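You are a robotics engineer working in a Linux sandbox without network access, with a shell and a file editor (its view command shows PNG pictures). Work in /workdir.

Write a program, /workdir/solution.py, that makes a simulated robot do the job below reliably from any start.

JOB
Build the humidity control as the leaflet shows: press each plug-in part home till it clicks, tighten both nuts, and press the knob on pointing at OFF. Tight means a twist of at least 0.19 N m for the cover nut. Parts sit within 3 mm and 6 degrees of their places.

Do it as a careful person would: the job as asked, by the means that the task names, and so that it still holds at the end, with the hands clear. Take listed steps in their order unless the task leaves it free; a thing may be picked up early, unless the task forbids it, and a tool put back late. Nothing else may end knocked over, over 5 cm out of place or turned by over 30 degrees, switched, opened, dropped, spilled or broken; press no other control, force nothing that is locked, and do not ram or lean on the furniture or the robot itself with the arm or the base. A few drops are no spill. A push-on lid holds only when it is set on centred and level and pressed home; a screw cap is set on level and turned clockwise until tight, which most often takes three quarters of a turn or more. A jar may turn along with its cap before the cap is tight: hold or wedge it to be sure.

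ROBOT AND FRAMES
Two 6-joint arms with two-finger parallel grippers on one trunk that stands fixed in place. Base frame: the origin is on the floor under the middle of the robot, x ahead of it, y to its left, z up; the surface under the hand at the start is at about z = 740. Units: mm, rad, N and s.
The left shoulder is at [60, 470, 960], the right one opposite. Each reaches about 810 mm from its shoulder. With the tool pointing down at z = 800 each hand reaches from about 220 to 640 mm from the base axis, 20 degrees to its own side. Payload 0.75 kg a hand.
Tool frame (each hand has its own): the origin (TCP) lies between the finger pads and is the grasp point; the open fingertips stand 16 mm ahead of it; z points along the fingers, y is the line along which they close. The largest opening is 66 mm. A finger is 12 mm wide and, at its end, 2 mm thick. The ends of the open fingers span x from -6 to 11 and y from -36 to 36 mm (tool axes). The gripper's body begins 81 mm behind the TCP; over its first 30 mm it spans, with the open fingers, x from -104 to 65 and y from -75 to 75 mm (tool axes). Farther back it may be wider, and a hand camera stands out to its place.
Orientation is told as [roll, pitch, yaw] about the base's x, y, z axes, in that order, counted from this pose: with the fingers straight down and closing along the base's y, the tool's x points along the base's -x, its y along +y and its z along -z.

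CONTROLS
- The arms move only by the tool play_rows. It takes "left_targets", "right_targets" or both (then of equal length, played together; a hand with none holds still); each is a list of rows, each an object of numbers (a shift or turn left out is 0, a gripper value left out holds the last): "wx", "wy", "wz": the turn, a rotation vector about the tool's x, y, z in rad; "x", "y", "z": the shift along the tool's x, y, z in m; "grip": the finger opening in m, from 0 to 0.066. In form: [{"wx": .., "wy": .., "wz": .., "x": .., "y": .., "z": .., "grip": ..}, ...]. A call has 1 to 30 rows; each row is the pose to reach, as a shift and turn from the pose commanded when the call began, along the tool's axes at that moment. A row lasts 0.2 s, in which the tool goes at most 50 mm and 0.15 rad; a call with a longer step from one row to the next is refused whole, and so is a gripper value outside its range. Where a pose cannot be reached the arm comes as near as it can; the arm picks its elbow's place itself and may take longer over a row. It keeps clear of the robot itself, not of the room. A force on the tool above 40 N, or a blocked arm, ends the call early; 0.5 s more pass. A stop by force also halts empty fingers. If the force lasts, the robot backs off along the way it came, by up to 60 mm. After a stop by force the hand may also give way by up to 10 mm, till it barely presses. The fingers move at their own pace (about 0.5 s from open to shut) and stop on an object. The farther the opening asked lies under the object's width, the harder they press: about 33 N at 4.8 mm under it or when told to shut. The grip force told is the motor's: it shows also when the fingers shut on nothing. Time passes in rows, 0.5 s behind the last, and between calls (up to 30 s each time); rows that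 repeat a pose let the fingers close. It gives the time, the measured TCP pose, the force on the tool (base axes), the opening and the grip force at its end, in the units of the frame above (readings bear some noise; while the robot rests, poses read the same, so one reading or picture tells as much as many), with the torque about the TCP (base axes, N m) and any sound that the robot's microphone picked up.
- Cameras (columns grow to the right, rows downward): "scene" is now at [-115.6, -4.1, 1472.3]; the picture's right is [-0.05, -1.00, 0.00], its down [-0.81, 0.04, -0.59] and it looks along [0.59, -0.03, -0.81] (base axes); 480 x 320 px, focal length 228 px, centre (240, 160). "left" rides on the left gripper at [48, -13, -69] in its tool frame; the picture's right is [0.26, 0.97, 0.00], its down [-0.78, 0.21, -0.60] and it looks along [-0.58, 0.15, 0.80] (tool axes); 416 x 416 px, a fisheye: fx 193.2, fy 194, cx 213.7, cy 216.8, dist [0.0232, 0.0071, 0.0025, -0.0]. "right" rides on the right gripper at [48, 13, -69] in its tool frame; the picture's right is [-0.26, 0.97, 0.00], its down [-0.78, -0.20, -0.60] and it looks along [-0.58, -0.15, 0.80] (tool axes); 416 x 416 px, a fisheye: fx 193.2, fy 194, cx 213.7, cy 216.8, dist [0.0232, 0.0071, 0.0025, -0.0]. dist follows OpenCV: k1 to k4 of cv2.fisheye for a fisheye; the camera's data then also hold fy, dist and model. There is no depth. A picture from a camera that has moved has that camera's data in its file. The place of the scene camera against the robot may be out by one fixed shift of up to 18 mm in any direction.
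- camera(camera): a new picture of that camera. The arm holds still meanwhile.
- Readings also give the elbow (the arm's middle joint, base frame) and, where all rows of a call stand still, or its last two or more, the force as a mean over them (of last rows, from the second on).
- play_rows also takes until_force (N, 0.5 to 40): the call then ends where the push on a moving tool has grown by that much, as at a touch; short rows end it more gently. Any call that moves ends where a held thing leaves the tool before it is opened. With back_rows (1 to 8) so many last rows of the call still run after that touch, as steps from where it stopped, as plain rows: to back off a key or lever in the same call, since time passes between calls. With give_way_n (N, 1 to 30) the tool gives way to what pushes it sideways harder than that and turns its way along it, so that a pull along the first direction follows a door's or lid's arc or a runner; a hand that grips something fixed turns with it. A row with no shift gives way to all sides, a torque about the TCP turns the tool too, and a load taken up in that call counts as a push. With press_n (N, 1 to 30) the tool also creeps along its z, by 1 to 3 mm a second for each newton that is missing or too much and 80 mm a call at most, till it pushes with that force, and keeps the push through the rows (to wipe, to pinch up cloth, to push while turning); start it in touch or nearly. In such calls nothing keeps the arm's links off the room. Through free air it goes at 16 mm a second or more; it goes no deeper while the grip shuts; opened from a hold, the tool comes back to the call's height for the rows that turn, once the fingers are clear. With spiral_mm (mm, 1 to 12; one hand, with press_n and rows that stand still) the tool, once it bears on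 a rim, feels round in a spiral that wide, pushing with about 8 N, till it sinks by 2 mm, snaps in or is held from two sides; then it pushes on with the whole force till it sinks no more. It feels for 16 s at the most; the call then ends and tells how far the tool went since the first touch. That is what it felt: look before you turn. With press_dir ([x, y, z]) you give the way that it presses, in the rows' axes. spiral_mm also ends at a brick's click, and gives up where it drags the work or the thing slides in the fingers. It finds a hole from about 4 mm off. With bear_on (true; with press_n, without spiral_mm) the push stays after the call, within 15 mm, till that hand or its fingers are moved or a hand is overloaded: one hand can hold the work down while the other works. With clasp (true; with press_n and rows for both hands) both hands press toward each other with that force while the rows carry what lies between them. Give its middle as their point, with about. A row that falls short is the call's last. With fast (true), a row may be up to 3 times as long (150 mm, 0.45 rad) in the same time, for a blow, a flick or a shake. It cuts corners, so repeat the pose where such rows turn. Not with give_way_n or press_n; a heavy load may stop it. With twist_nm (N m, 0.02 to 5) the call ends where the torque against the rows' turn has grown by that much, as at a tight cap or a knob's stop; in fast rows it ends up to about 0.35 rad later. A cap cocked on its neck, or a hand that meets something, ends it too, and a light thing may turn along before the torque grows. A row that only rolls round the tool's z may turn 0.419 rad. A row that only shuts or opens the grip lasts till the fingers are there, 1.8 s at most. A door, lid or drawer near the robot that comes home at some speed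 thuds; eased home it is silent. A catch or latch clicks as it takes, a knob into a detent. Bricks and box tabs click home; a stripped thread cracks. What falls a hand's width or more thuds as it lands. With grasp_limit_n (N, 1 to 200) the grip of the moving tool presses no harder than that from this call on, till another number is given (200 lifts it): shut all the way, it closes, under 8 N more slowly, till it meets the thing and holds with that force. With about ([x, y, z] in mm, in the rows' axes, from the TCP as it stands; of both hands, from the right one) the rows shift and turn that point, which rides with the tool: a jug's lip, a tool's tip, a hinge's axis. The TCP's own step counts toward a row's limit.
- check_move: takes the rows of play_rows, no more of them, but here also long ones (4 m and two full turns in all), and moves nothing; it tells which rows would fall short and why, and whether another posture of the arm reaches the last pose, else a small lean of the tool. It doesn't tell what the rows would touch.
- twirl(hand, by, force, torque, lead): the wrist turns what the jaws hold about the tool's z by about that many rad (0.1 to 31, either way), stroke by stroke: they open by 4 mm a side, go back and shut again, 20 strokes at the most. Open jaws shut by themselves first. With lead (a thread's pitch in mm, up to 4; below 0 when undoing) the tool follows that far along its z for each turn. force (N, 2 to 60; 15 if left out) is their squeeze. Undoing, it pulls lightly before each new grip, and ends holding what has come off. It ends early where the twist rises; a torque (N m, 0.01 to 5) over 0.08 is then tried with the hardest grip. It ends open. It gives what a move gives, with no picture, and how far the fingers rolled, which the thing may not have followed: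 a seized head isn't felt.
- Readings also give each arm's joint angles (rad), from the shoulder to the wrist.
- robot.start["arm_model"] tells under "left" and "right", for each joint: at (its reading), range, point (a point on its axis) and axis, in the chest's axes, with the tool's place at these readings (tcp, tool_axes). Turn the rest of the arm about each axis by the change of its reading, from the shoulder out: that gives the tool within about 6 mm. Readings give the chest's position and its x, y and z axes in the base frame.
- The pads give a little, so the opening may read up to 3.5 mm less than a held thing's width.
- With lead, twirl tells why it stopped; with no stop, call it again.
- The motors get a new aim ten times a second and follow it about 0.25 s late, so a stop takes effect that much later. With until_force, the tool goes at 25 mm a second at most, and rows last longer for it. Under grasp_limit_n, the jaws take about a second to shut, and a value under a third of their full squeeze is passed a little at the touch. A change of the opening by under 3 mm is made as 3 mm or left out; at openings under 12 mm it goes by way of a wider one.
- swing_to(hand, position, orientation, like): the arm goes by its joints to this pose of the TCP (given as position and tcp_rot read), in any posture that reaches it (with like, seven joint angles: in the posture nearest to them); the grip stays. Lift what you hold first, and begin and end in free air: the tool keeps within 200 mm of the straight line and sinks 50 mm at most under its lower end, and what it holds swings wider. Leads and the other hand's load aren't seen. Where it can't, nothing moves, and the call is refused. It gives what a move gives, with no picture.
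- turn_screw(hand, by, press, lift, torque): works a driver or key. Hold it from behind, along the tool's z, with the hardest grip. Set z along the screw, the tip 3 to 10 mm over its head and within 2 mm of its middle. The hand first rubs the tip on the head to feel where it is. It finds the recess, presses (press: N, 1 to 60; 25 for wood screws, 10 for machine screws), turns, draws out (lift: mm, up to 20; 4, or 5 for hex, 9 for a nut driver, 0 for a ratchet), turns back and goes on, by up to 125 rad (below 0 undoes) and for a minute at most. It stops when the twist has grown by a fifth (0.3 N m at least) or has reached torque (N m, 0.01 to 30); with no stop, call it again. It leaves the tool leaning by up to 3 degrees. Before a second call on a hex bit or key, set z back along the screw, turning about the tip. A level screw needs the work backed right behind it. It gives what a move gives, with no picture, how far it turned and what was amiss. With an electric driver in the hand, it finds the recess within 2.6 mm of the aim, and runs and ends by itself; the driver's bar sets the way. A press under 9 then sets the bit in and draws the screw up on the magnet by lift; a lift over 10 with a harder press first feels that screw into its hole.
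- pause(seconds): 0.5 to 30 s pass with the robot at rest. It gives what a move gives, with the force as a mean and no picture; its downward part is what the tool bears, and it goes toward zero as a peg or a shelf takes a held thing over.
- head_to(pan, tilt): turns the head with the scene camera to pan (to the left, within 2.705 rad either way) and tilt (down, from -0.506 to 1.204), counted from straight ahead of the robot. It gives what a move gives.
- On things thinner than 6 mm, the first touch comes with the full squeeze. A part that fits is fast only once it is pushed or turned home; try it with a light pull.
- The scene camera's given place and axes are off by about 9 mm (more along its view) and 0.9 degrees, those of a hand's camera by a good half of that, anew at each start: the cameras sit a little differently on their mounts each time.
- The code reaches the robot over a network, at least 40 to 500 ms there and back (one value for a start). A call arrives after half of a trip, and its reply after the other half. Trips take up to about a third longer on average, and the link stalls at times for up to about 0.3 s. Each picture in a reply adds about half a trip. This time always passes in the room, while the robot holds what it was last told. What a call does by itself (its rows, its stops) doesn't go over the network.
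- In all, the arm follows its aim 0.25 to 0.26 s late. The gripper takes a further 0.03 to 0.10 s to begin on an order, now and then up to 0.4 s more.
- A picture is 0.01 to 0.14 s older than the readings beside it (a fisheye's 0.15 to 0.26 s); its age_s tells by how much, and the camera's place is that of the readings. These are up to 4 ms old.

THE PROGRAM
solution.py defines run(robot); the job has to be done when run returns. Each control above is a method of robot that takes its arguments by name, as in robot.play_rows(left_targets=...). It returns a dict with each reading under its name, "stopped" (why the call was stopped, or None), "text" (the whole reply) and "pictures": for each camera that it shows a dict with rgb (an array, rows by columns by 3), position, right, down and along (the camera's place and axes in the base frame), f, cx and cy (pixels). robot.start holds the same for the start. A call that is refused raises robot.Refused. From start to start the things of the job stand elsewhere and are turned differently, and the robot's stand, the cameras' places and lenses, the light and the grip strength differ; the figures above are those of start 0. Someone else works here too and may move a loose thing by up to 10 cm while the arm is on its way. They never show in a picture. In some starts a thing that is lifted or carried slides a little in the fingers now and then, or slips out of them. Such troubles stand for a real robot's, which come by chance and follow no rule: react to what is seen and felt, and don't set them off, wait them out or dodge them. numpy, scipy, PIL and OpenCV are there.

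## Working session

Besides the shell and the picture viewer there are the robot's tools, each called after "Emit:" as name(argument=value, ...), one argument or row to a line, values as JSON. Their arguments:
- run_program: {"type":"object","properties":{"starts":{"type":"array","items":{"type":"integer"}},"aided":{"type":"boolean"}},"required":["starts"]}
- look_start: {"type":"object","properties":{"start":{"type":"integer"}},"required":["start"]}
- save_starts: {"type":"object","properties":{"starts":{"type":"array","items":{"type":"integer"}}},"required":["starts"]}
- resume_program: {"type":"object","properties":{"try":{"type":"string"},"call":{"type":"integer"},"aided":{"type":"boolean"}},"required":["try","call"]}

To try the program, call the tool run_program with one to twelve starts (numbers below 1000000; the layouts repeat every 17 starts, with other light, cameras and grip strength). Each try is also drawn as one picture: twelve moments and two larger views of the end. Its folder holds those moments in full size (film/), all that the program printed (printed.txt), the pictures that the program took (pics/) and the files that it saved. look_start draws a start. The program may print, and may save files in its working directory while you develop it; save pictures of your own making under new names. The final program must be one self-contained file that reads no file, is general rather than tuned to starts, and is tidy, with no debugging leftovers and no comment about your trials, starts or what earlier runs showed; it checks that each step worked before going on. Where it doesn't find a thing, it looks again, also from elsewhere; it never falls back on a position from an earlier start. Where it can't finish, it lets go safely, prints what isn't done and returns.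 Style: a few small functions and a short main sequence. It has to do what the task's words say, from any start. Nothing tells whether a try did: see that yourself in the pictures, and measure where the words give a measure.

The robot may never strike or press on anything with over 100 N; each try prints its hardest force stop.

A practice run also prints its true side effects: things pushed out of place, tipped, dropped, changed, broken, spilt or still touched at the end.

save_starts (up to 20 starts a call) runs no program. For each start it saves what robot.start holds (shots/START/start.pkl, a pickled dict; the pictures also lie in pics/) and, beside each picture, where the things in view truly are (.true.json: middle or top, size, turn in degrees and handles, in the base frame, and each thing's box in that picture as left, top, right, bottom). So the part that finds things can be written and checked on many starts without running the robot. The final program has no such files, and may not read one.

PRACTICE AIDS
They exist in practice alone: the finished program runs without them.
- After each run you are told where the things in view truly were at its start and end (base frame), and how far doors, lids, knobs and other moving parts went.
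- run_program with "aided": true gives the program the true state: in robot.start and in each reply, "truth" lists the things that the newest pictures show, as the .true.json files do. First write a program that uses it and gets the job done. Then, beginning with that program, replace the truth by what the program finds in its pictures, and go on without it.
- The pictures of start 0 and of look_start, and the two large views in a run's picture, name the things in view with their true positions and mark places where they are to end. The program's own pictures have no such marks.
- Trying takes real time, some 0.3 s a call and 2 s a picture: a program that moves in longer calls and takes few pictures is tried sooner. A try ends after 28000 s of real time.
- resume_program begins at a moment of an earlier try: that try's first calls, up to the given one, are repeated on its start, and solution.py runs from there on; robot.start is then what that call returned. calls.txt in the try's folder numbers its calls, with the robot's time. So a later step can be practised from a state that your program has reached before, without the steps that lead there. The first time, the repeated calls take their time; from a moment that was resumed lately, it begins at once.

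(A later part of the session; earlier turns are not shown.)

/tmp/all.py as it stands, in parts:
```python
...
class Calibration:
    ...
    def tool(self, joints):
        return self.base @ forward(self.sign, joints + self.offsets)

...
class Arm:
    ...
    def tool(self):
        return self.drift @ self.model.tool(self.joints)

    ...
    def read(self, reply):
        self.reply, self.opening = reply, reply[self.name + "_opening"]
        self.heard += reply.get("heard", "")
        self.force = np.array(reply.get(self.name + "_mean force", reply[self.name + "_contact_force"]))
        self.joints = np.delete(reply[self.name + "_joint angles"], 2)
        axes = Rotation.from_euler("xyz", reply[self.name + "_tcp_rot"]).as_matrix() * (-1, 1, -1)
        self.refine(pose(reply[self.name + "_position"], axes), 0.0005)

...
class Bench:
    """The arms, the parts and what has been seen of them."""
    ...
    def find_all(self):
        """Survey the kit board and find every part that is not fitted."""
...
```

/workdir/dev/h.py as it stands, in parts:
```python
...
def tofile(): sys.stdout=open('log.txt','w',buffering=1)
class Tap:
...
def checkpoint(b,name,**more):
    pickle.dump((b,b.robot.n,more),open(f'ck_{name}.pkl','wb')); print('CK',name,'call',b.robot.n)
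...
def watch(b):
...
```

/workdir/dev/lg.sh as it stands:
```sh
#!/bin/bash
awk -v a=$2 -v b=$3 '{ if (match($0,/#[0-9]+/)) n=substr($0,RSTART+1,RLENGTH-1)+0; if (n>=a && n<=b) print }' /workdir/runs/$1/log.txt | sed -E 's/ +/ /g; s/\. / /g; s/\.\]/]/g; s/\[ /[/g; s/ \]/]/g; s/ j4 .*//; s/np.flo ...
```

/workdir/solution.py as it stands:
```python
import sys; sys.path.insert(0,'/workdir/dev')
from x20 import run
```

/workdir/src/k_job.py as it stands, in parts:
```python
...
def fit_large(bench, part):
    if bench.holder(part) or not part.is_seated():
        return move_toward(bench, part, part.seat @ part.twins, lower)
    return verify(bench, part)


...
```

View /workdir/v/a.png

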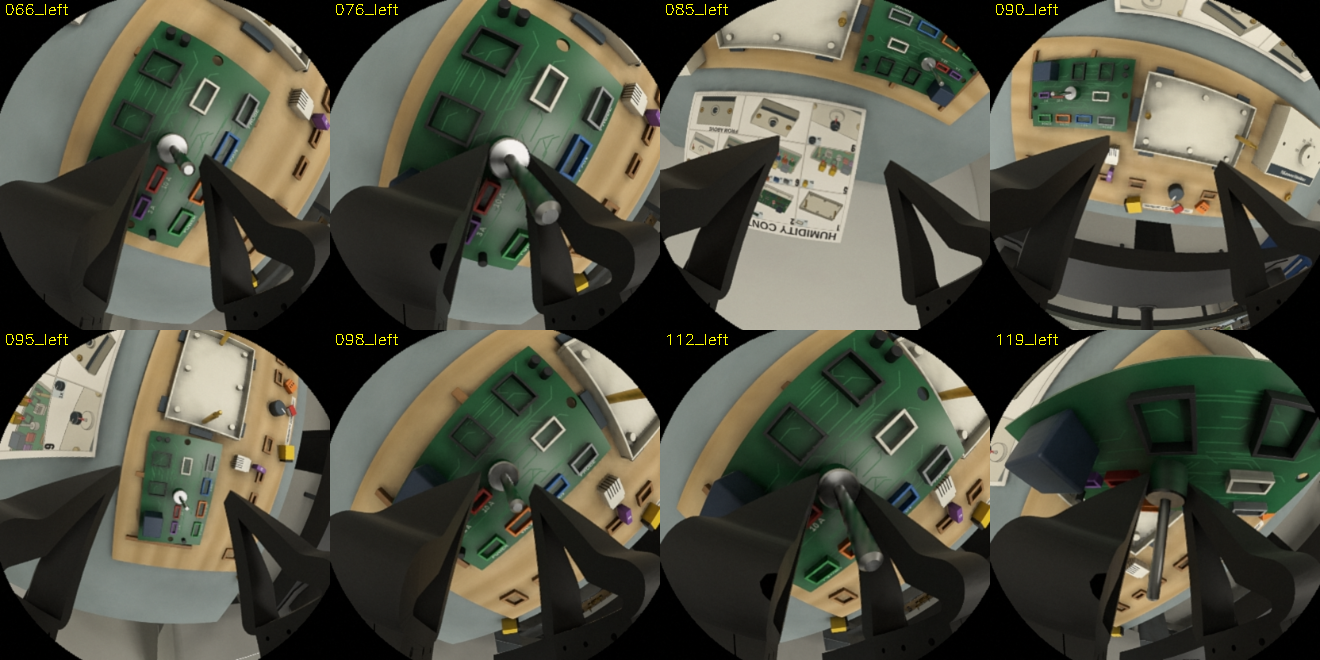

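```bash
cd /workdir/dev; cat > x21.py <<'E'
from h import *
def run(robot):
    tofile(); b=Bench(Tap(robot)); watch(b); b.find_all(); checkpoint(b,'survey')
    lc=N.Bench.level_crossing
    def level_crossing(s,arm,tool):
        r=lc(s,arm,tool); checkpoint(b,f'carry{b.robot.n}',route=r,tool=tool)
        print('from',arm.joints,(arm.tool@arm.hold)[:3,3])
        for q in r[1::2]: print('   ',q,(arm.model.tool(q)@arm.hold)[:3,3].round())
        return r
    N.Bench.level_crossing=level_crossing
    for _ in range(3):
        try:
            if fit_large(b,b.pcb): break
        except Setback as e:
            for a in b.arms: print(e,a.joints,a.force,a.opening,a.tool[:3,3],a.reply['text'][:300] if a.load else '')
            for c in ('scene','left'): b.robot.camera(camera=c)
            checkpoint(b,'stopped'); break
E
cd ..; sed -i 's/from x[0-9]* import/from x21 import/' solution.py
```

```text
(no output)
```

Emit:
run_program(
  starts=[12,14],
)

```text
start 12: the program ran to its end; ended at 142 s after 59 calls; force stops 0; side effects: hs pcb is still touched; picture: runs/036_start12/film.png
truly, at the start (base frame, mm): circuit board middle [540.0, 295.0, 796.0], turned -90.0 degrees; control cover middle [540.0, -215.0, 783.0], turned -90.0 degrees; plug-in relay middle [293.0, 440.0, 754.0], turned 143.0 degrees; plug-in relay middle [327.0, 120.0, 763.0], turned 107.0 degrees; purple fuse middle [394.0, 173.0, 764.0], turned -8.0 degrees; red fuse middle [330.0, 22.0, 756.0], turned -44.0 degrees; humidity sensor middle [428.0, 175.0, 759.0], turned 92.0 degrees; green terminal plug middle [375.0, -160.0, 765.0], turned -90.0 degrees; orange terminal plug middle [344.0, -35.0, 758.0], turned -118.0 degrees; blue terminal plug middle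 [339.0, -231.0, 758.0], turned 64.0 degrees; grey terminal plug middle [343.0, -104.0, 758.0], turned 119.0 degrees; cover nut middle [406.0, -316.0, 758.0], turned -97.0 degrees; cover nut middle [312.0, -310.0, 758.0], turned -96.0 degrees; control knob middle [375.0, 40.0, 762.0], turned -20.0 degrees; control kit board middle [470.0, 40.0, 750.0], turned -90.0 degrees; control case middle [515.0, 40.0, 787.0], turned -90.0 degrees
truly, at the end (base frame, mm): circuit board middle [536.0, 294.0, 798.0], turned -89.0 degrees; control cover middle [540.0, -215.0, 783.0], turned -90.0 degrees; plug-in relay middle [293.0, 440.0, 754.0], turned 143.0 degrees; plug-in relay middle [327.0, 120.0, 763.0], turned 108.0 degrees; purple fuse middle [394.0, 173.0, 764.0], turned -8.0 degrees; red fuse middle [330.0, 22.0, 756.0], turned -44.0 degrees; humidity sensor middle [428.0, 175.0, 759.0], turned 92.0 degrees; green terminal plug middle [375.0, -160.0, 765.0], turned -90.0 degrees; orange terminal plug middle [344.0, -35.0, 758.0], turned -118.0 degrees; blue terminal plug middle [339.0, -231.0, 758.0], turned 64.0 degrees; grey terminal plug middle [343.0, -104.0, 758.0], turned 119.0 degrees; cover nut middle [312.0, -310.0, 758.0], turned -96.0 degrees; control knob middle [375.0, 40.0, 762.0], turned -20.0 degrees; control case middle [515.0, 40.0, 787.0], turned -90.0 degrees; control kit board middle [470.0, 40.0, 750.0], turned -90.0 degrees; humidity control leaflet middle [789.0, 16.0, 873.0], turned -87.0 degrees

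start 14: the program ran to its end; ended at 203 s after 92 calls; force stops 0; side effects: none; picture: runs/036_start14/film.png
truly, at the start (base frame, mm): circuit board middle [540.0, 295.0, 796.0], turned -90.0 degrees; control cover middle [556.0, -290.0, 783.0], turned -64.0 degrees; plug-in relay middle [620.0, 161.0, 763.0], turned -31.0 degrees; plug-in relay middle [320.0, 127.0, 763.0], turned -175.0 degrees; purple fuse middle [455.0, 168.0, 756.0], turned 129.0 degrees; red fuse middle [418.0, 274.0, 756.0], turned 17.0 degrees; humidity sensor middle [417.0, 141.0, 759.0], turned 22.0 degrees; green terminal plug middle [334.0, -132.0, 758.0], turned -124.0 degrees; orange terminal plug middle [346.0, -85.0, 758.0], turned -99.0 degrees; blue terminal plug middle [333.0, -207.0, 758.0], turned 24.0 degrees; grey terminal plug middle [375.0, -100.0, 765.0], turned -90.0 degrees; cover nut middle [414.0, -350.0, 749.0], turned -178.0 degrees; cover nut middle [324.0, -277.0, 758.0], turned 169.0 degrees; control knob middle [381.0, 9.0, 762.0], turned 1.0 degrees; control kit board middle [470.0, 40.0, 750.0], turned -90.0 degrees; control case middle [515.0, 40.0, 787.0], turned -90.0 degrees
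truly, at the end (base frame, mm): circuit board middle [515.0, 40.0, 800.0], turned -90.0 degrees; control cover middle [556.0, -290.0, 783.0], turned -64.0 degrees; plug-in relay middle [620.0, 161.0, 763.0], turned -32.0 degrees; plug-in relay middle [320.0, 127.0, 763.0], turned -174.0 degrees; purple fuse middle [455.0, 168.0, 756.0], turned 129.0 degrees; red fuse middle [418.0, 274.0, 756.0], turned 17.0 degrees; humidity sensor middle [417.0, 141.0, 759.0], turned 23.0 degrees; green terminal plug middle [334.0, -132.0, 758.0], turned -124.0 degrees; orange terminal plug middle [346.0, -85.0, 758.0], turned -99.0 degrees; blue terminal plug middle [333.0, -207.0, 758.0], turned 24.0 degrees; grey terminal plug middle [375.0, -100.0, 765.0], turned -90.0 degrees; cover nut middle [414.0, -350.0, 749.0], turned -178.0 degrees; cover nut middle [324.0, -277.0, 758.0], turned 169.0 degrees; control knob middle [381.0, 9.0, 762.0], turned 1.0 degrees; control case middle [515.0, 40.0, 787.0], turned -90.0 degrees; control kit board middle [470.0, 40.0, 750.0], turned -90.0 degrees
```

```bash
cd /workdir; for s in 12 14; do grep -v "^ *$" runs/036_start$s/log.txt | sed -E 's/ +/ /g; s/\[ /[/g; s/ \]/]/g; s/\. / /g; s/\.\]/]/g' | cut -c1-330 | tail -32; done
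```

```text
#46 FOUND 14 views [('cover', [70.0, -230.0, 31.0])]
#46 FOUND 14 views []
CK survey call 46
#46 PLAN circuit board left [70 255 43] tilts 20.0 20.0 pinch [0 0 11] [-1 -0.3 -0] cam up 0.3 o 31 sl 0.28 True
 #50 confirm circuit board (np.float64(0.71), None) True [0.1 0.1 0.2 -0.2 0.2 -0]
 #54 settled in 1 [-0.1 0.1 -1.5 0 0.1 -0.1]
 #55 grip [0] 21.3 moved [-0.1 -0.5 -0.1]
the circuit board slipped out [0.2 0.61 1.58 0.46 0.82 1.77] [2.1 0.3 -6.3] 5.3 [63.64 263.03 53.36] time: 141.6
left_position: [536.7, 305.4, 810.8]
left_tcp_rot: [0.003, 0.377, 1.861]
left_contact_force: [2.1, 0.3, -6.3]
left_wrist_torque: [-0.05, -0.12, 0.06]
left_opening: 5.3
left_gripper_force: 33.0
left_joint angles: [0.202, 0.614, 0.0, 1.578, 0.463, 0.824, 1.766]
left_elbow: [277.1, 425.1, 1
the circuit board slipped out [-0 -0.56 2.24 -0 1.46 -0] [3.5 0.4 1.1] 65.7 [-220.24 -513.16 260.76] 
CK stopped call 59
 #58 hold [0.69 0.69] True [1.5 0 0.1 0.1 0.6 0.2] drift [-0.1 0.3 0.6 0.1 -0.1 0]
#58 PLAN circuit board left held tilts 19.0 20.0 pinch [-0 1 11] [-0.9 -0.5 0] cam up 0.3 o 30 sl 0.26 True
CK carry58 call 58
from [0.23 0.61 1.58 0.37 0.82 2.11] [67.67 256.01 34.13]
 [0.29 0.56 1.53 0.33 0.89 2.22] [65 230 69]
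 [0.34 0.55 1.49 0.3 0.92 2.3] [63 205 84]
 [0.39 0.55 1.44 0.27 0.95 2.37] [61 179 95]
 [0.44 0.57 1.39 0.25 0.98 2.44] [59 153 104]
 [0.49 0.59 1.33 0.23 1 2.51] [56 128 110]
 [0.54 0.62 1.26 0.21 1.03 2.57] [54 102 114]
 [0.58 0.66 1.18 0.19 1.06 2.63] [52 77 116]
 [0.63 0.71 1.09 0.17 1.09 2.69] [50 51 116]
 [0.67 0.77 0.99 0.15 1.12 2.74] [47 25 111]
 [0.71 0.86 0.91 0.14 1.1 2.79] [45 -0 86]
 #61 hold [0.69 0.69] True [-0 -0 0 -0 0 0] drift [-0.1 -0.1 -0.3 -0 -0 0.1]
 #63 settled in 2 [-0.6 0.3 -1.7 0.1 0 0.2]
 #63 settled in 0 [-0.6 0.3 -1.7 0.1 0 0.2]
 #64 hold [0.7 0.7] True [0 0 -0 -0 -0 0] drift [-0.1 -0.4 -0.1 -0 -0.1 0]
 #66 settled in 2 [-0.7 -0.2 -1.1 0 0.1 -0.1]
 #67 hold [0.7 0.7] True [0 0 -0 0 0 0] drift [-0.2 -0.3 0.1 -0 -0.1 0]
 #69 settled in 2 [0.4 0.7 -1.4 0.4 0 0.1]
 #70 hold [0.7 0.7] True [-0 0 0 -0 0 0] drift [0 -0.3 -0 -0.1 -0.1 0]
 #71 settled in 1 [-0 -0.8 -0.8 0.1 0.1 0]
 #72 hold [0.7 0.7] True [0.1 0 0 -0 0.2 0] drift [-0.2 -0.3 0 -0 -0.2 0]
 #73 settled in 1 [0.4 -0.9 0.1 -0.1 -0 -0]
 #74 settled in 1 [0 -0.6 -0.9 -0.1 0 -0]
 #75 settled in 1 [0.4 -0.9 -0.6 -0.1 0 -0]
 #76 settled in 1 [0.2 -0.1 -1.1 0 0.2 -0]
 #77 settled in 1 [0.3 0.2 -1.1 -0 -0.3 0]
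 #78 settled in 1 [0.8 -0.2 0.4 -0.1 -0.2 0.2]
 #79 push 5 [-6 6 5] went [0.1 -0.2 0 -0 -0 -0.2] at [46 -0.5 13.5] j4 [0 -0]
 #81 grip [29.9] 29.9 moved [0.1 0.1 -0.3]
```

```bash
cd /workdir/dev; cat > x22.py <<'E'
from h import *
def run(robot):
    tofile(); print(robot.start['text'][:520])
    ims=[robot.camera(camera=c)['pictures'][c]['rgb'] for c in ('scene','left')]
    cv2.imwrite('/workdir/v/a.png',np.hstack([cv2.resize(ims[0][60:220,100:340],(900,600)),cv2.resize(ims[1],(600,600))])[:,:,::-1])
E
cd ..; sed -i 's/from x[0-9]* import/from x22 import/' solution.py
```

```text
(no output)
```

Emit:
resume_program(
  try="035_start12",
  call=60,
)

```text
start 12: the program ran to its end; ended at 148 s after 2 calls; force stops 0; side effects: hs pcb is still touched; picture: runs/037_start12/film.png
truly, at the start (base frame, mm): circuit board middle [540.0, 295.0, 796.0], turned -90.0 degrees; control cover middle [540.0, -215.0, 783.0], turned -90.0 degrees; plug-in relay middle [293.0, 440.0, 754.0], turned 143.0 degrees; plug-in relay middle [327.0, 120.0, 763.0], turned 107.0 degrees; purple fuse middle [394.0, 173.0, 764.0], turned -8.0 degrees; red fuse middle [330.0, 22.0, 756.0], turned -44.0 degrees; humidity sensor middle [428.0, 175.0, 759.0], turned 92.0 degrees; green terminal plug middle [375.0, -160.0, 765.0], turned -90.0 degrees; orange terminal plug middle [344.0, -35.0, 758.0], turned -118.0 degrees; blue terminal plug middle [339.0, -231.0, 758.0], turned 64.0 degrees; grey terminal plug middle [343.0, -104.0, 758.0], turned 119.0 degrees; cover nut middle [406.0, -316.0, 758.0], turned -97.0 degrees; cover nut middle [312.0, -310.0, 758.0], turned -96.0 degrees; control knob middle [375.0, 40.0, 762.0], turned -20.0 degrees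; control kit board middle [470.0, 40.0, 750.0], turned -90.0 degrees; control case middle [515.0, 40.0, 787.0], turned -90.0 degrees
truly, at the end (base frame, mm): circuit board middle [572.0, 140.0, 878.0], turned -126.0 degrees; control cover middle [540.0, -215.0, 783.0], turned -90.0 degrees; plug-in relay middle [293.0, 440.0, 754.0], turned 143.0 degrees; plug-in relay middle [327.0, 120.0, 763.0], turned 109.0 degrees; red fuse middle [330.0, 22.0, 756.0], turned -44.0 degrees; humidity sensor middle [428.0, 175.0, 759.0], turned 92.0 degrees; green terminal plug middle [375.0, -160.0, 765.0], turned -90.0 degrees; orange terminal plug middle [344.0, -35.0, 758.0], turned -118.0 degrees; blue terminal plug middle [339.0, -231.0, 758.0], turned 64.0 degrees; grey terminal plug middle [343.0, -104.0, 758.0], turned 119.0 degrees; cover nut middle [312.0, -310.0, 758.0], turned -96.0 degrees; control knob middle [375.0, 40.0, 762.0], turned -20.0 degrees; control case middle [515.0, 39.0, 787.0], turned -90.0 degrees; control kit board middle [470.0, 40.0, 750.0], turned -90.0 degrees; humidity control leaflet middle [789.0, 16.0, 873.0], turned -87.0 degrees
```

```bash
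cd /workdir; cat runs/037*/log.txt
```

```text
time: 147.6
left_position: [576.2, 135.1, 893.0]
left_tcp_rot: [-0.084, 0.375, 1.848]
left_contact_force: [10.1, -3.3, -2.7]
left_wrist_torque: [-0.25, 0.03, -0.05]
left_opening: 5.3
left_gripper_force: 31.5
left_joint angles: [0.511, 0.789, 0.0, 0.953, 0.227, 1.08, 2.299]
left_elbow: [282.1, 345.0, 1129.0]
right_position: [245.9, -470.4, 1011.4]
right_tcp_rot: [0.0, -0.005, 0.003]
right_contact_force: [0.6, 0.9, 0.9]
right_wrist_torque: [-0.01, 0.07, -0.01]
right_opening: 65.7
right_gripper_force: 0.1
right_joint 
```

View /workdir/v/a.png

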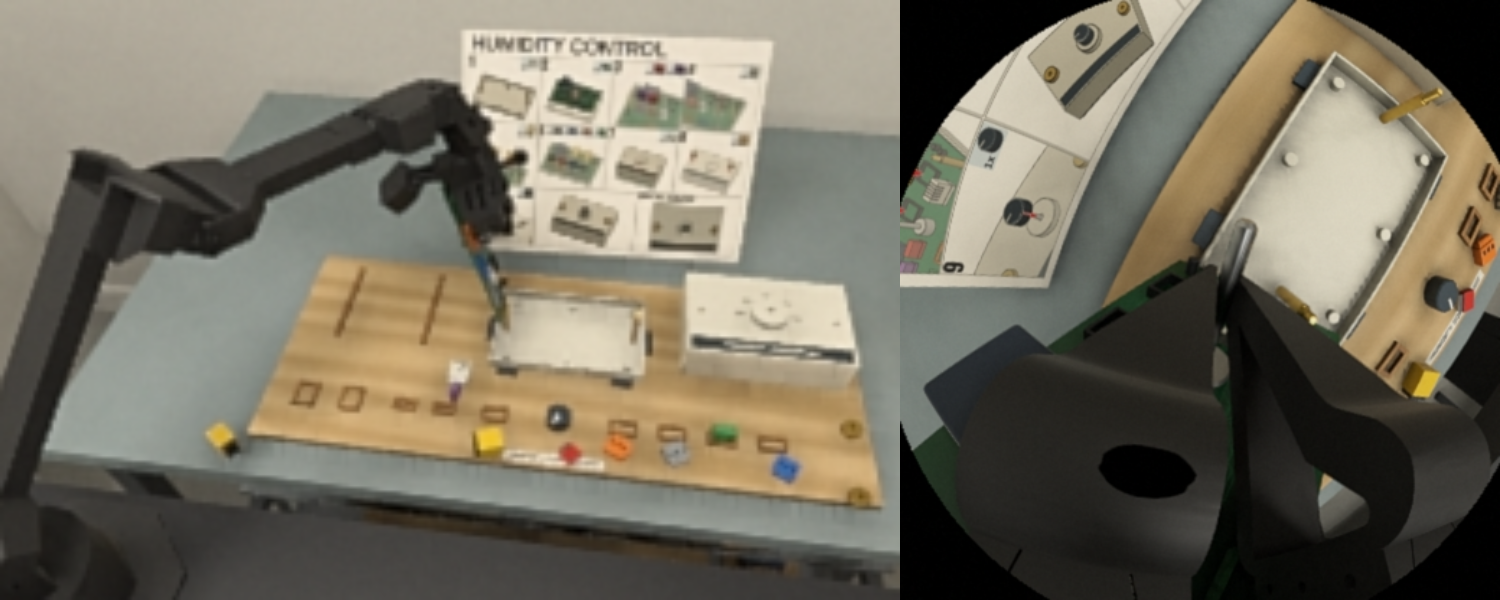

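```bash
cd /workdir; python - <<'E'
import re,glob,numpy as np
for f in sorted(glob.glob('runs/0[23]*/log.txt')):
    L=open(f).read().split('\n'); out=[]; name='';takes=0
    for l in L:
        m=re.match(r'#\d+ PLAN (.*) (left|right) (held|\[)',l)
        if m: name=m[1]; takes+= m[3]=='['
        m=re.match(r' #(\d+) hold \[(.*?)\] \w+ \[(.*?)\]',l)
        if m:
            v=np.array(m[3].split(),float); s=np.array(m[2].split(),float)
            if np.linalg.norm(v[:3])>2.4 or np.linalg.norm(v[3:])>5 or s.max()<0.45: out.append(f"{m[1]} {name} {s.max()} {v.tolist()}")
        if 'left the tool' in l and ': the' in l and not l.startswith(' ') or 'slipped' in l: out.append(l[:40]+' SLIP')
    if takes>2 or out: print(f[5:-8],takes,'takes'); [print('    ',o) for o in out[:7]]
E
```

```text
Traceback (most recent call last):
  File "<stdin>", line 9, in <module>
ValueError: could not convert string to float: 'np.float64(0.78),'
```

```bash
cd /workdir; python - <<'E'
import re,glob,numpy as np
for f in sorted(glob.glob('runs/0[123]*/log.txt')):
    L=open(f).read().replace('np.float64','').replace('(','').replace(')','').replace(',','').split('\n'); out=[]; name='';takes=0
    for l in L:
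        m=re.match(r'#\d+ PLAN (.*) (left|right) (held|\[)',l)
        if m: name=m[1]; takes+= m[3]=='['
        m=re.match(r' #(\d+) hold \[(.*?)\] \w+ \[(.*?)\]',l)
        if m:
            v=np.array(m[3].split(),float); s=np.array(m[2].split(),float)
            if np.linalg.norm(v[:3])>2.4 or np.linalg.norm(v[3:])>5 or s.max()<0.45: out.append(f"{m[1]} {name} {s.max()} {v.tolist()}")
        if 'left the tool' in l and not l.startswith(' ') or 'slipped' in l: out.append(l[:40]+' SLIP')
    if takes>2 or out: print(f[5:-8],takes,'takes'); [print('    ',o) for o in out[:7]]
E
```

```text
019_start10 8 takes
019_start13 4 takes
     222 sensor 0.82 [1.2, -0.4, -3.5, 0.2, 8.6, -1.5]
     292 sensor 0.74 [2.8, -0.7, -6.7, 1.2, 14.6, -0.5]
023_start13 9 takes
     183 sensor 0.78 [2.8, 0.0, -0.9, 0.4, 1.1, -0.6]
     216 first relay 0.76 [-3.8, -0.4, -0.3, 1.8, -0.5, 0.5]
025_start13 1 takes
     496 cover 0.78 [-3.8, 0.0, -8.3, 0.0, 0.9, 0.3]
026_start13 2 takes
     593 left nut 0.46 [-0.4, 0.0, -0.3, 1.2, -4.9, 0.5]
033_start13 1 takes
     795 knob 0.75 [4.7, 0.1, 0.8, -0.2, -2.0, 0.2]
034_start17 3 takes
034_start20 4 takes
034_start22 4 takes
034_start24 16 takes
     227 purple fuse 0.29 [0.0, 0.0, 0.0, 0.0, 0.0, 0.0]
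034_start25 40 takes
     186 purple fuse 0.76 [-0.3, 0.6, 3.1, 0.9, 3.0, -2.0]
     252 purple fuse 0.69 [2.4, -1.5, -1.6, 1.8, 7.2, -2.4]
     578 orange plug 0.87 [3.5, -0.4, 1.4, 0.4, 9.3, 0.3]
     678 blue plug 0.8 [2.9, -0.2, 1.8, 0.3, -0.2, -0.5]
     left nut: the left arm was stopped: stop SLIP
     1129 right nut 0.56 [-3.4, -0.0, 2.7, 0.3, 13.2, 0.2]
     1152 right nut 0.66 [-1.0, 0.4, 2.2, 0.2, 12.3, 0.4]
034_start32 12 takes
035_start1 0 takes
     red fuse: the left arm was stopped: stop SLIP
035_start14 0 takes
     circuit board: the left arm was stopped: SLIP
036_start12 1 takes
     the circuit board slipped out [0.2  0.61 SLIP
     the circuit board slipped out [-0.   -0. SLIP
```

```bash
cd /workdir; cat src/h_search.py; python - <<'E'
import cv2,numpy as np,glob
fs=sorted(glob.glob('runs/035_start14/pics/*_left.png'))[8:12]
ims=[cv2.resize(cv2.imread(f),(330,330)) for f in fs]
for im,f in zip(ims,fs): cv2.putText(im,f[-12:-4],(4,14),0,.5,(0,255,255))
cv2.imwrite('v/a.png',np.hstack(ims))
E
```

```text
# ---------------------------------------------------------------- finding a part in pictures

STRONG_COLOURS = (RED, PURPLE, GREEN, ORANGE, BLUE, YELLOW, BRASS)


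class Novelty:
    """Where a view shows a colour that the known things do not explain."""

    def __init__(self, view, things):
        self.view, self.maps = view, {}
        rows, columns = view.rgb.shape[:2]
        pixels = np.mgrid[0.5:columns:2, 0.5:rows:2].T.reshape(-1, 2)
        depth, colour, _, owner = view.cast(things, pixels)
        depth = np.where(view.shows(pixels) & (owner < len(things)), np.minimum(depth, 2000), 0)
        places = view.camera[:3, 3] + view.rays(pixels) * depth[:, None]
        known = (depth > 0) & (owner >= 0) & (np.abs(places[:, 0]) < LEAFLET_FROM)
        self.depth = self._enlarged(depth)
        wood = self._enlarged(known & np.all(colour == WOOD, 1)) > 0
        self.gain = np.median(view.smooth[wood], 0) / WOOD
        codes, index = np.unique(np.int32(view.smooth / 3) @ (1, 100, 10000), return_inverse=True)
        self.palette, self.index = 3 * (codes[:, None] // (1, 100, 10000) % 100) + 1.5, index.reshape(rows, columns)
        self.expected = np.full((rows, columns), 9, np.float32)
        areas = [(tone, known & np.all(colour == tone, 1)) for tone in np.unique(colour[known], axis=0)]
        for tone, area in areas + [(tone, ~known) for tone in (WHITE, GREY, SLATE, TABLE_GREY)]:
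            area = cv2.dilate(self._enlarged(area), np.ones((3, 3))) > 0
            self.expected[area] = np.minimum(self.expected[area], self.mismatch(tone, 1)[self.index[area]])
        rival = np.min([self.mismatch(tone) for tone in STRONG_COLOURS + (WHITE, GREY)], 0) + 3.5
        self.expected = np.minimum(self.expected, rival[self.index])

    def mismatch(self, colour, sheen=3):
        """How far each tone of the view is from a colour in any light, shade or sheen, in steps that can just be told."""
        shade = 0.3 * 1.075 ** np.arange(33 if tuple(colour) in (BRASS, STEEL) else 22)[:, None]
        warm = np.array([1.1, 1, 0.86]) ** np.clip((0.85 - shade) * 3, 0, 1.5)
        tones = [colour * shade, colour * shade * warm] + [colour * shade[9:20] + 15 * k for k in range(1, sheen + 1)]
        tones, seen = (np.float32(np.log(a + 40)) for a in (np.minimum(np.vstack(tones) * self.gain, 255), self.palette))
        tones, seen = (a - 0.7 * a.mean(1, keepdims=True) for a in (tones, seen))
        squares = (np.sum(tones ** 2, 1)[:, None] - 2 * tones @ seen.T).min(0) + np.sum(seen ** 2, 1)
        return np.sqrt(np.maximum(squares, 0)) / 0.025

    def _enlarged(self, values):
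        return np.float32(values).reshape(len(self.view.rgb) // 2, -1).repeat(2, 0).repeat(2, 1)

    def claim(self, part):
        """Leave out what a part that has been found covers."""
        outline = cv2.convexHull(np.int32(self.view.project(apply(part.pose, part.shape.corners))))
        cv2.fillConvexPoly(self.depth, outline, 0)

    def evidence(self, colour, pixels, distances):
        """For (1) and against (-1) there being something of that colour at these pixels; 0 where it is hidden."""
        if colour not in self.maps:
            lead = self.expected - self.mismatch(colour)[self.index]
            self.maps[colour] = np.int8(np.clip(lead * 50, -100, 100))
        column, row = np.moveaxis(np.clip(np.int32(pixels + 0.5), 0, np.array(self.depth.shape[::-1]) - 1), -1, 0)
        seen = self.depth[row, column] > distances - 5
        return self.maps[colour][row, column] * seen / 100, seen

    def at(self, colour, points):
        return self.evidence(colour, self.view.project(points), np.linalg.norm(points - self.view.camera[:3, 3], axis=-1))

    def covered(self, part, poses):
        """The evidence summed over the part's outline (mm2) in each of some neighbouring poses."""
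        middle = apply(poses, part.middle).mean(0)
        sight = middle - self.view.camera[:3, 3]
        pixel = self.view.project(middle)
        lens = np.c_[(self.view.project(middle + np.eye(3)) - pixel), unit(sight)]
        origins, axes = np.float32((poses[:, :3, 3] - middle) @ lens), np.float32(poses[:, :3, :3].transpose(0, 2, 1) @ lens)
        total = 0
        for colour, points, areas in part.facets:
            placed = points @ axes + origins[:, None]
            if not part.small:
                placed[..., :2] = self.view.project(apply(poses, points)) - pixel
            evidence, _ = self.evidence(colour, placed[..., :2] + pixel, placed[..., 2] + np.linalg.norm(sight))
            total = total + np.sum(evidence * np.maximum(-axes[:, :, 2] @ areas.T, 0), 1)
        return total


def likely_places(part, novelties, ground, count):
    """Where the most of the part's colour shows from all sides."""
    x, y = np.mgrid[-236:216:4, -500:501:4]
    points = np.stack([x, y, 0 * x], -1).astype(float)
    points[..., 2] = ground.heights[ground.cells(points)] + 0.6 * part.size.min()
    found = np.array([[n.at(tuple(colour), points) for colour in part.shape.colours[:2]] for n in novelties])
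    evidence, seen = np.maximum(found[:, 0], np.minimum(found[:, -1], 0)).sum(0)
    heat = cv2.GaussianBlur(evidence / (seen + 0.7), (0, 0), np.median(part.size) / 20)
    for _ in range(count):
        best = points.reshape(-1, 3)[heat.argmax()]
        if heat.max() > 0.05:
            yield best
        heat[np.linalg.norm(points[..., :2] - best[:2], axis=-1) < part.size.max() * 0.7] = -1


def lying(part, axes, places, ground):
    """Poses with these axes and middles, lowered to the ground, and how far (mm) each would still topple."""
    arms = np.float32(part.skin[::1 + len(part.skin) // 200] - part.middle) @ np.float32(axes.transpose(0, 2, 1))
    gaps = arms[..., 2] - ground.trimmed[ground.cells(arms + places[:, None])]
    middles = np.c_[places[:, :2], -gaps.min(1)]
    gaps -= gaps.min(1, keepdims=True)
    sides = np.float32(about(Z, np.arange(8) * np.pi / 4)[:, 0])
    loose = np.max([np.where(arms @ side > -1, gaps, 99).min(1) for side in sides], 0)
    return pose(middles - axes @ part.middle, axes), loose


def likely_poses(part, novelties, ground, place, flat):
    """The best few distinct poses near a place by their outline, bred from many that lie flat, or that lean."""
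    random, size = np.random.default_rng(0), np.median(part.size)
    axes = np.tile((about(Z, np.radians(np.arange(0, 360, 10)))[:, None] @ part.rests).reshape(-1, 3, 3), (10, 1, 1))
    axes = axes if flat else Rotation.random(2000, random_state=0).as_matrix()
    places = place + random.normal(0, size / 6, (len(axes), 3))
    for scale in (1, 0.8, 0.6, 0.4, 0):
        poses, loose = lying(part, axes, places, ground)
        scores = outline_scores(part, novelties, poses) - 0.03 * loose
        best = distinct(part, poses[np.argsort(-scores)], 12 if scale else 4)
        brood = np.repeat(best, 50, 0)
        changes = random.normal(0, scale, (len(brood), 6)) * (np.arange(len(brood)) % 50 > 0)[:, None]
        axes = turn(0.2 * changes[:, 3:] * (Z if flat else 1)) @ brood[:, :3, :3]
        places = apply(brood, part.middle) + changes[:, :3] * size / 12
    return list(best)


def outline_scores(part, novelties, poses):
    area = np.sum([np.linalg.norm(areas, axis=1).sum() for _, _, areas in part.facets]) / 4
    return np.mean([novelty.covered(part, poses) for novelty in novelties], 0) / area


def distinct(part, poses, count):
    """The first few of the poses that are turned well apart."""
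    chosen = []
    while len(poses) and len(chosen) < count:
        chosen.append(poses[0])
        traces = np.einsum("nij,kij->nk", poses[:, :3, :3], (poses[0] @ part.twins)[:, :3, :3]).max(1)
        poses = poses[(poses[:, :3, 2] @ poses[0, :3, 2] if part.round else (traces - 1) / 2) < np.cos(0.45)]
    return np.array(chosen)


def pointing(at, views):
    """The knob's pose turned to where its white pointer shows."""
    poses = at @ pose(axes=about(Z, np.radians(np.arange(360))))
    line = apply(poses, [(x, y, KNOB_HEIGHT) for x in (-0.8, 0, 0.8) for y in range(6, 14)])
    facing = [view for view in views if at[:3, 2] @ unit(view.camera[:3, 3] - at[:3, 3]) > 0.3]
    brightness = sum(np.sqrt(view.colours(view.project(line)).sum(2)).mean(1) for view in facing)
    return poses[np.argmax(brightness)]


def sharpened(part, at, views, others, ground):
    """An edge fit from a rough pose; what lies about flat on level ground is taken to lie flat."""
    middle = apply(at, part.middle)
    prior = spread(2, 6) if part.small else spread(6, 3)
    fit = Fit(views, [(part.shape, at)], others, prior, 6 if part.small else 14, middle, 1.5 if part.small else 4)
    if part.name == "knob":
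        fit.pose = pointing(fit.pose, views)
    lean = np.cross(fit.pose[:3, :3] @ part.face(fit.pose[2, :3]), Z)
    [flat], [loose] = lying(part, turn([lean]) @ fit.pose[:3, :3], apply(fit.pose, part.middle)[None], ground)
    if loose < 0.5 and np.linalg.norm(lean) < 0.25:
        flat_prior = spread((1.5, 1.5, 0.3), (0.3, 0.3, 5))
        flat_fit = Fit(views, [(part.shape, flat)], others, flat_prior, 4, middle, 1.5 if part.small else 4)
        if flat_fit.score > fit.score - 0.05:
            fit, prior = flat_fit, flat_prior
    fit.information = fit.information + prior
    return fit


def detect(part, novelties, others, last=None):
    """Fits of the part to what is new in the views, and near its last pose if given, the likeliest first."""
    ground, fits, least = Relief(others), [], -0.15
    guesses = [(place, flat) for place in likely_places(part, novelties, ground, 3) for flat in (True, False)[:1 + part.small]]
    for place, flat in guesses + ([] if last is None else [(apply(last, part.middle), None)]):
        near = sorted((n for n in novelties if n.at(part.colour, place + 6 * Z)[1]),
                      key=lambda n: np.linalg.norm(n.view.camera[:3, 3] - place))[:5]
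        for at in [] if not near else [last] if flat is None else likely_poses(part, near, ground, place, flat):
            if outline_scores(part, near, at[None])[0] > least:
                fit = sharpened(part, at, [n.view for n in near], others, ground)
                outline = outline_scores(part, near, fit.pose[None])[0]
                fit.merit = fit.score + 0.5 * min(outline, 0.8) + 0.05 * bool(flat)
                fits, least = fits + [fit], max(least, outline - 0.3)
    return sorted(fits, key=lambda fit: -fit.merit)
```

View /workdir/v/a.png

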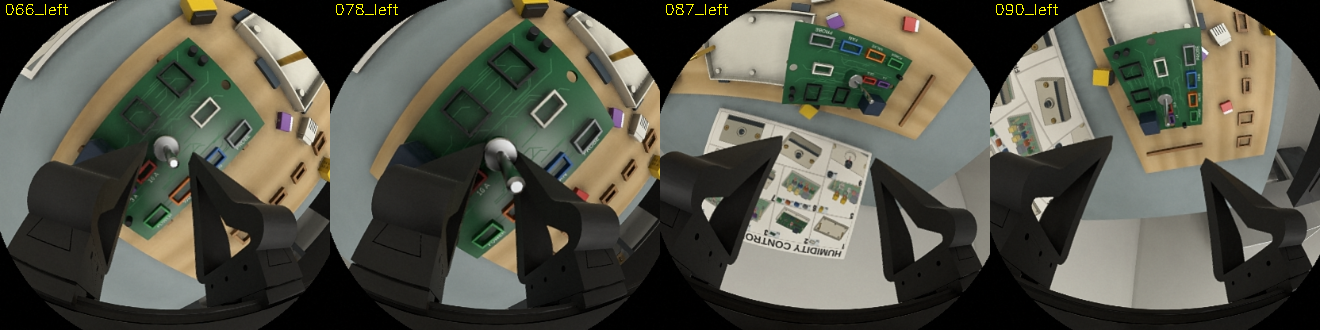

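```bash
cd /workdir; python - <<'E'
import re,glob
for f in sorted(glob.glob('runs/0[23]*/log.txt')):
    L=open(f).read().split('\n'); out=[]; name=''
    for i,l in enumerate(L):
        m=re.match(r'#\d+ PLAN (.*) (left|right) (held|\[)',l)
        if m: name=m[1]
        if 'snap' in l and name:
            m=re.search(r'push (\d+) \[(.*?)\]',L[i+1]); out.append(f"{name}:{m[2].split()[-1] if m else 'seek'}")
    if out: print(f[5:-8],' '.join(out))
E
grep -h "heard" runs/0[23]*/log.txt | grep -o "'heard': '[a-z, ;]*'" | sort | uniq -c; dev/lg.sh 034_start25 1045 1310 170 | grep -v "grip \|settled" | head -70
```

```text
023_start13 sensor:24. first relay:23. second relay:16. green plug:23. orange plug:seek blue plug:14. grey plug:27.
033_start13 knob:30.
034_start24 red fuse:seek
034_start25 red fuse:seek purple fuse:seek sensor:seek first relay:25. second relay:seek green plug:25. orange plug:23. blue plug:26. grey plug:23. knob:25.
      8 'heard': 'pop'
     36 'heard': 'snap'
#1045 PLAN right nut right [-166 -391 0] tilts 30.0 60.0 pinch [-0 0 8] [-1 0 -0] cam up 0.9 o 34 sl 0.55 True
 #1049 confirm right nut ((0.71), (0.46)) True [0.7 -1 -0.8 0.4 -0.9 -0.6]
 #1059 hold [0.68 0.71] True [-0.8 0.6 0.7 -0 2.2 0.7] drift [0 -0.6 0 0 0.1 -0.1]
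#1059 PLAN right nut right held tilts 30.0 58.0 pinch [1 -0 10] [-1 0 0] cam up 0.8 o 31 sl 0.54 True
 #1063 hold [0.88 0.89] True [-0.2 0 -0.2 -0.2 -4.4 -0.6] drift [-0 0.2 1.2 -0 -0 -0]
 #1067 hold [0.88 0.89] True [0 -0 0 0.1 -0 0] drift [-0.5 0.1 0.2 -0.1 0.1 0]
 #1072 push 4 [-4 -2 6] went [0.1 0 0 0 -0.1 0] at [45.2 -86.2 63.3]
 #1082 confirm right nut ((0.75), (0.53)) True [-0.9 1.3 4 -0.2 -0.7 0.1]
 #1089 stroke from [0.5 0.9 1] 16 False
right nut: the fingers missed the nut
 #1099 confirm right nut ((0.18), (0.2)) True [0 0 0 0 0 0]
right nut: the right nut is not where it was
#1111 FOUND 3 views [('right nut', [58.0, -53.0, 66.0])]
#1111 PLAN right nut right [58 -53 66] tilts 50.0 40.0 pinch [-0 -0 6] [-0.5 -0.9 0] cam up -0.6 o 31 sl 0.32 [-40 -153 12]
 #1115 confirm right nut ((0.71), (0.62)) True [0.1 0.2 -0.1 -0.4 -0.2 -0.9]
 #1124 hold [0.53 0.58] True [-1.2 0.3 -0.2 -0 -0.7 0.1] drift [-0.1 0.7 0.1 -0.1 -0 0]
#1124 PLAN right nut right held tilts 49.0 40.0 pinch [-1 1 5] [-0.5 -0.9 -0] cam up -0.6 o 31 sl 0.32 [-40 -153 12]
 #1129 hold [0.43 0.56] True [-3.4 -0 2.7 0.3 13.2 0.2] drift [-0.2 -0.4 0.7 0.1 0 0.1]
 #1132 hold [0.69 0.67] True [0 0.1 0.3 -0.2 -1.3 0.2] drift [-0.6 -0.2 -1.2 -0.1 0.1 0]
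 #1140 confirm right nut ((0.54), (0.64)) True [-11.5 8 -0.8 -43.1 -77.8 -154.1]
#1140 PLAN right nut right [-45 -148 12] tilts 40.0 50.0 pinch [-0 0 8] [-0.5 0.9 -0] cam up 0.8 o 34 sl 0.52 True
 #1144 confirm right nut ((0.6), (0.61)) True [-0.8 0.3 -0.2 0 0 0.4]
 #1152 hold [0.53 0.66] True [-1 0.4 2.2 0.2 12.3 0.4] drift [-0.6 -0.2 -0.6 0 0.2 0]
#1152 PLAN right nut right held tilts 41.0 38.0 pinch [-1 -1 10] [-0.5 0.9 0] cam up 0.6 o 31 sl 0.44 True
 #1156 hold [0.67 0.64] True [-0 -0 -0.1 0.1 -0.1 0.2] drift [0.2 0.9 2.2 0.3 -0 0]
 #1158 hold [0.68 0.67] True [-0 -0 0 0 0.1 -0] drift [0.4 0.3 -0.1 -0 0 0]
 #1164 push 4 [-0 0 6] went [0.8 -0.4 -0.3 -0.4 -0.3 0.5] at [47.4 -85.4 64.9]
 #1172 confirm right nut ((0.39), (0.3)) True [0 0 0 0 0 0]
right nut: the right nut is not where it was
#1184 FOUND 3 views [('right nut', [50.0, -77.0, 72.0])]
#1184 PLAN right nut right [50 -77 72] tilts 50.0 40.0 pinch [-0 -0 8] [1 0 0] cam up -0.6 o 34 sl 0.54 True
 #1188 confirm right nut ((0.68), (0.5)) True [0.2 0.4 -0.4 -0.5 0.3 -1]
 #1197 hold [0.72 0.75] True [-1.3 0.5 0.4 0 -2.2 -0.1] drift [0.3 0.4 -0 -0.1 0 -0]
#1197 PLAN right nut right held tilts 49.0 38.0 pinch [-0 1 7] [1 -0 0] cam up -0.6 o 31 sl 0.54 True
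 #1201 hold [0.79 0.79] True [0.7 0.2 -1.3 -0.1 3.2 0.2] drift [0.8 0 0.6 0.1 0.2 0]
 #1205 hold [0.79 0.8] True [-0 -0 0 -0 0.1 0] drift [1.1 0 0.6 0.1 0.1 0]
 #1211 push 4 [-1 -0 6] went [0.1 0.1 -0 0 -0.3 -0.1] at [46 -86 65.3]
 #1220 confirm right nut ((0.74), (0.5)) True [-0.8 1.1 4.2 -0.2 -0.8 0.2]
 #1225 stroke from [0.9 0.2 -1.1] 16 False
 #1230 stroke from [1.2 0.5 1.2] 16 False
 #1234 stroke from [1.5 0.7 2.5] 16 False
 #1238 stroke from [0.5 0.4 1.1] 16 False
 #1242 stroke from [0.4 0.9 1.4] 16 False
 #1246 stroke from [-0 0.4 -0.3] 16 False
 #1250 stroke from [0.8 1.3 1] 16 False
 #1254 stroke from [0.3 1.1 0.8] 16 False
 #1257 row 6 : the torque grew by the amount asked {} None
 #1259 stroke from [-0 0.7 0.6] 16 True
 #1262 row 4 : the torque grew by the amount asked {} None
 #1264 stroke from [0.8 0.6 1.2] 8 True
TIME 2317 CK right_nut call 1268
right nut: done
#1268 PLAN knob right [-72 5 10] tilts 20.0 20.0 pinch [-0 0 11] [-0.5 0.9 0] cam up -0.3 o 40 sl 0.41 True
 #1271 confirm knob ((0.77), (0.8)) True [0.9 0.6 0.3 0.7 -0.2 -5.7]
 #1280 hold [0.51 0.59] True [-0.5 0.4 -1.2 -1.8 -1.4 0.2] drift [0.5 0.3 1.1 -0 0 0.2]
#1280 PLAN knob right held tilts 20.0 19.0 pinch [0 0 10] [-0.5 0.9 -0] cam up -0.3 o 40 sl 0.39 True
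 #1284 hold [0.56 0.57] True [-0 0.1 0.1 0.4 0 0] drift [0.5 0.3 0.1 -0.2 0.2 -0]
 #1286 hold [0.56 0.57] True [0 0 -0.2 0.1 0.1 -0.1] drift [0.5 1.3 1.2 -0 0.1 0.1]
 #1291 push 4 [-2 -2 5] went [0.1 -0 -0.1 0 -0 -0] at [45.2 1.3 73.5]
 #1292 push 16 [-3 -2 16] went [0.2 -0.2 -1 -0.4 -0 0] at [45.4 1 72.4]
 #1293 {'heard': 'snap'} [0.65, 0.97, 25.37]
 #1293 push 27 [1 1 25] went [-0.2 0.1 -0.8 -0.3 -0.1 -0.2] at [45.2 0.9 71.6]
#1305 VERIFY knob [-0.2 -0.4 0.4 -1.3 -2.7 2.4]
TIME 2369 CK knob call 1305
knob: done
The humidity control is built.
```

```bash
cd /workdir/dev; export OMP_NUM_THREADS=1 OPENBLAS_NUM_THREADS=1; ls ../runs/034_start25/pics/*.png | tail -7; python - <<'E'
import cv2,numpy as np,glob
d='../runs/034_start25/'
a=[cv2.resize(cv2.imread(d+f'my_{n}.png'),(330,330)) for n in ('1271c','1280h','1284h','1286h')]
fs=sorted(glob.glob(d+'pics/*.png'),key=lambda f:int(f.split('/')[-1].split('_')[0]))[-4:]
b=[cv2.resize(cv2.imread(f)[110:330,100:320],(330,330),interpolation=cv2.INTER_CUBIC) for f in fs]
cv2.imwrite('../v/a.png',np.vstack([np.hstack(a),np.hstack(b)])); print(fs)
E
```

```text
../runs/034_start25/pics/950_left.png
../runs/034_start25/pics/953_left.png
../runs/034_start25/pics/957_left.png
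../runs/034_start25/pics/965_left.png
../runs/034_start25/pics/970_left.png
../runs/034_start25/pics/973_left.png
../runs/034_start25/pics/990_left.png
['../runs/034_start25/pics/1350_right.png', '../runs/034_start25/pics/1352_right.png', '../runs/034_start25/pics/1368_right.png', '../runs/034_start25/pics/1371_right.png']
```

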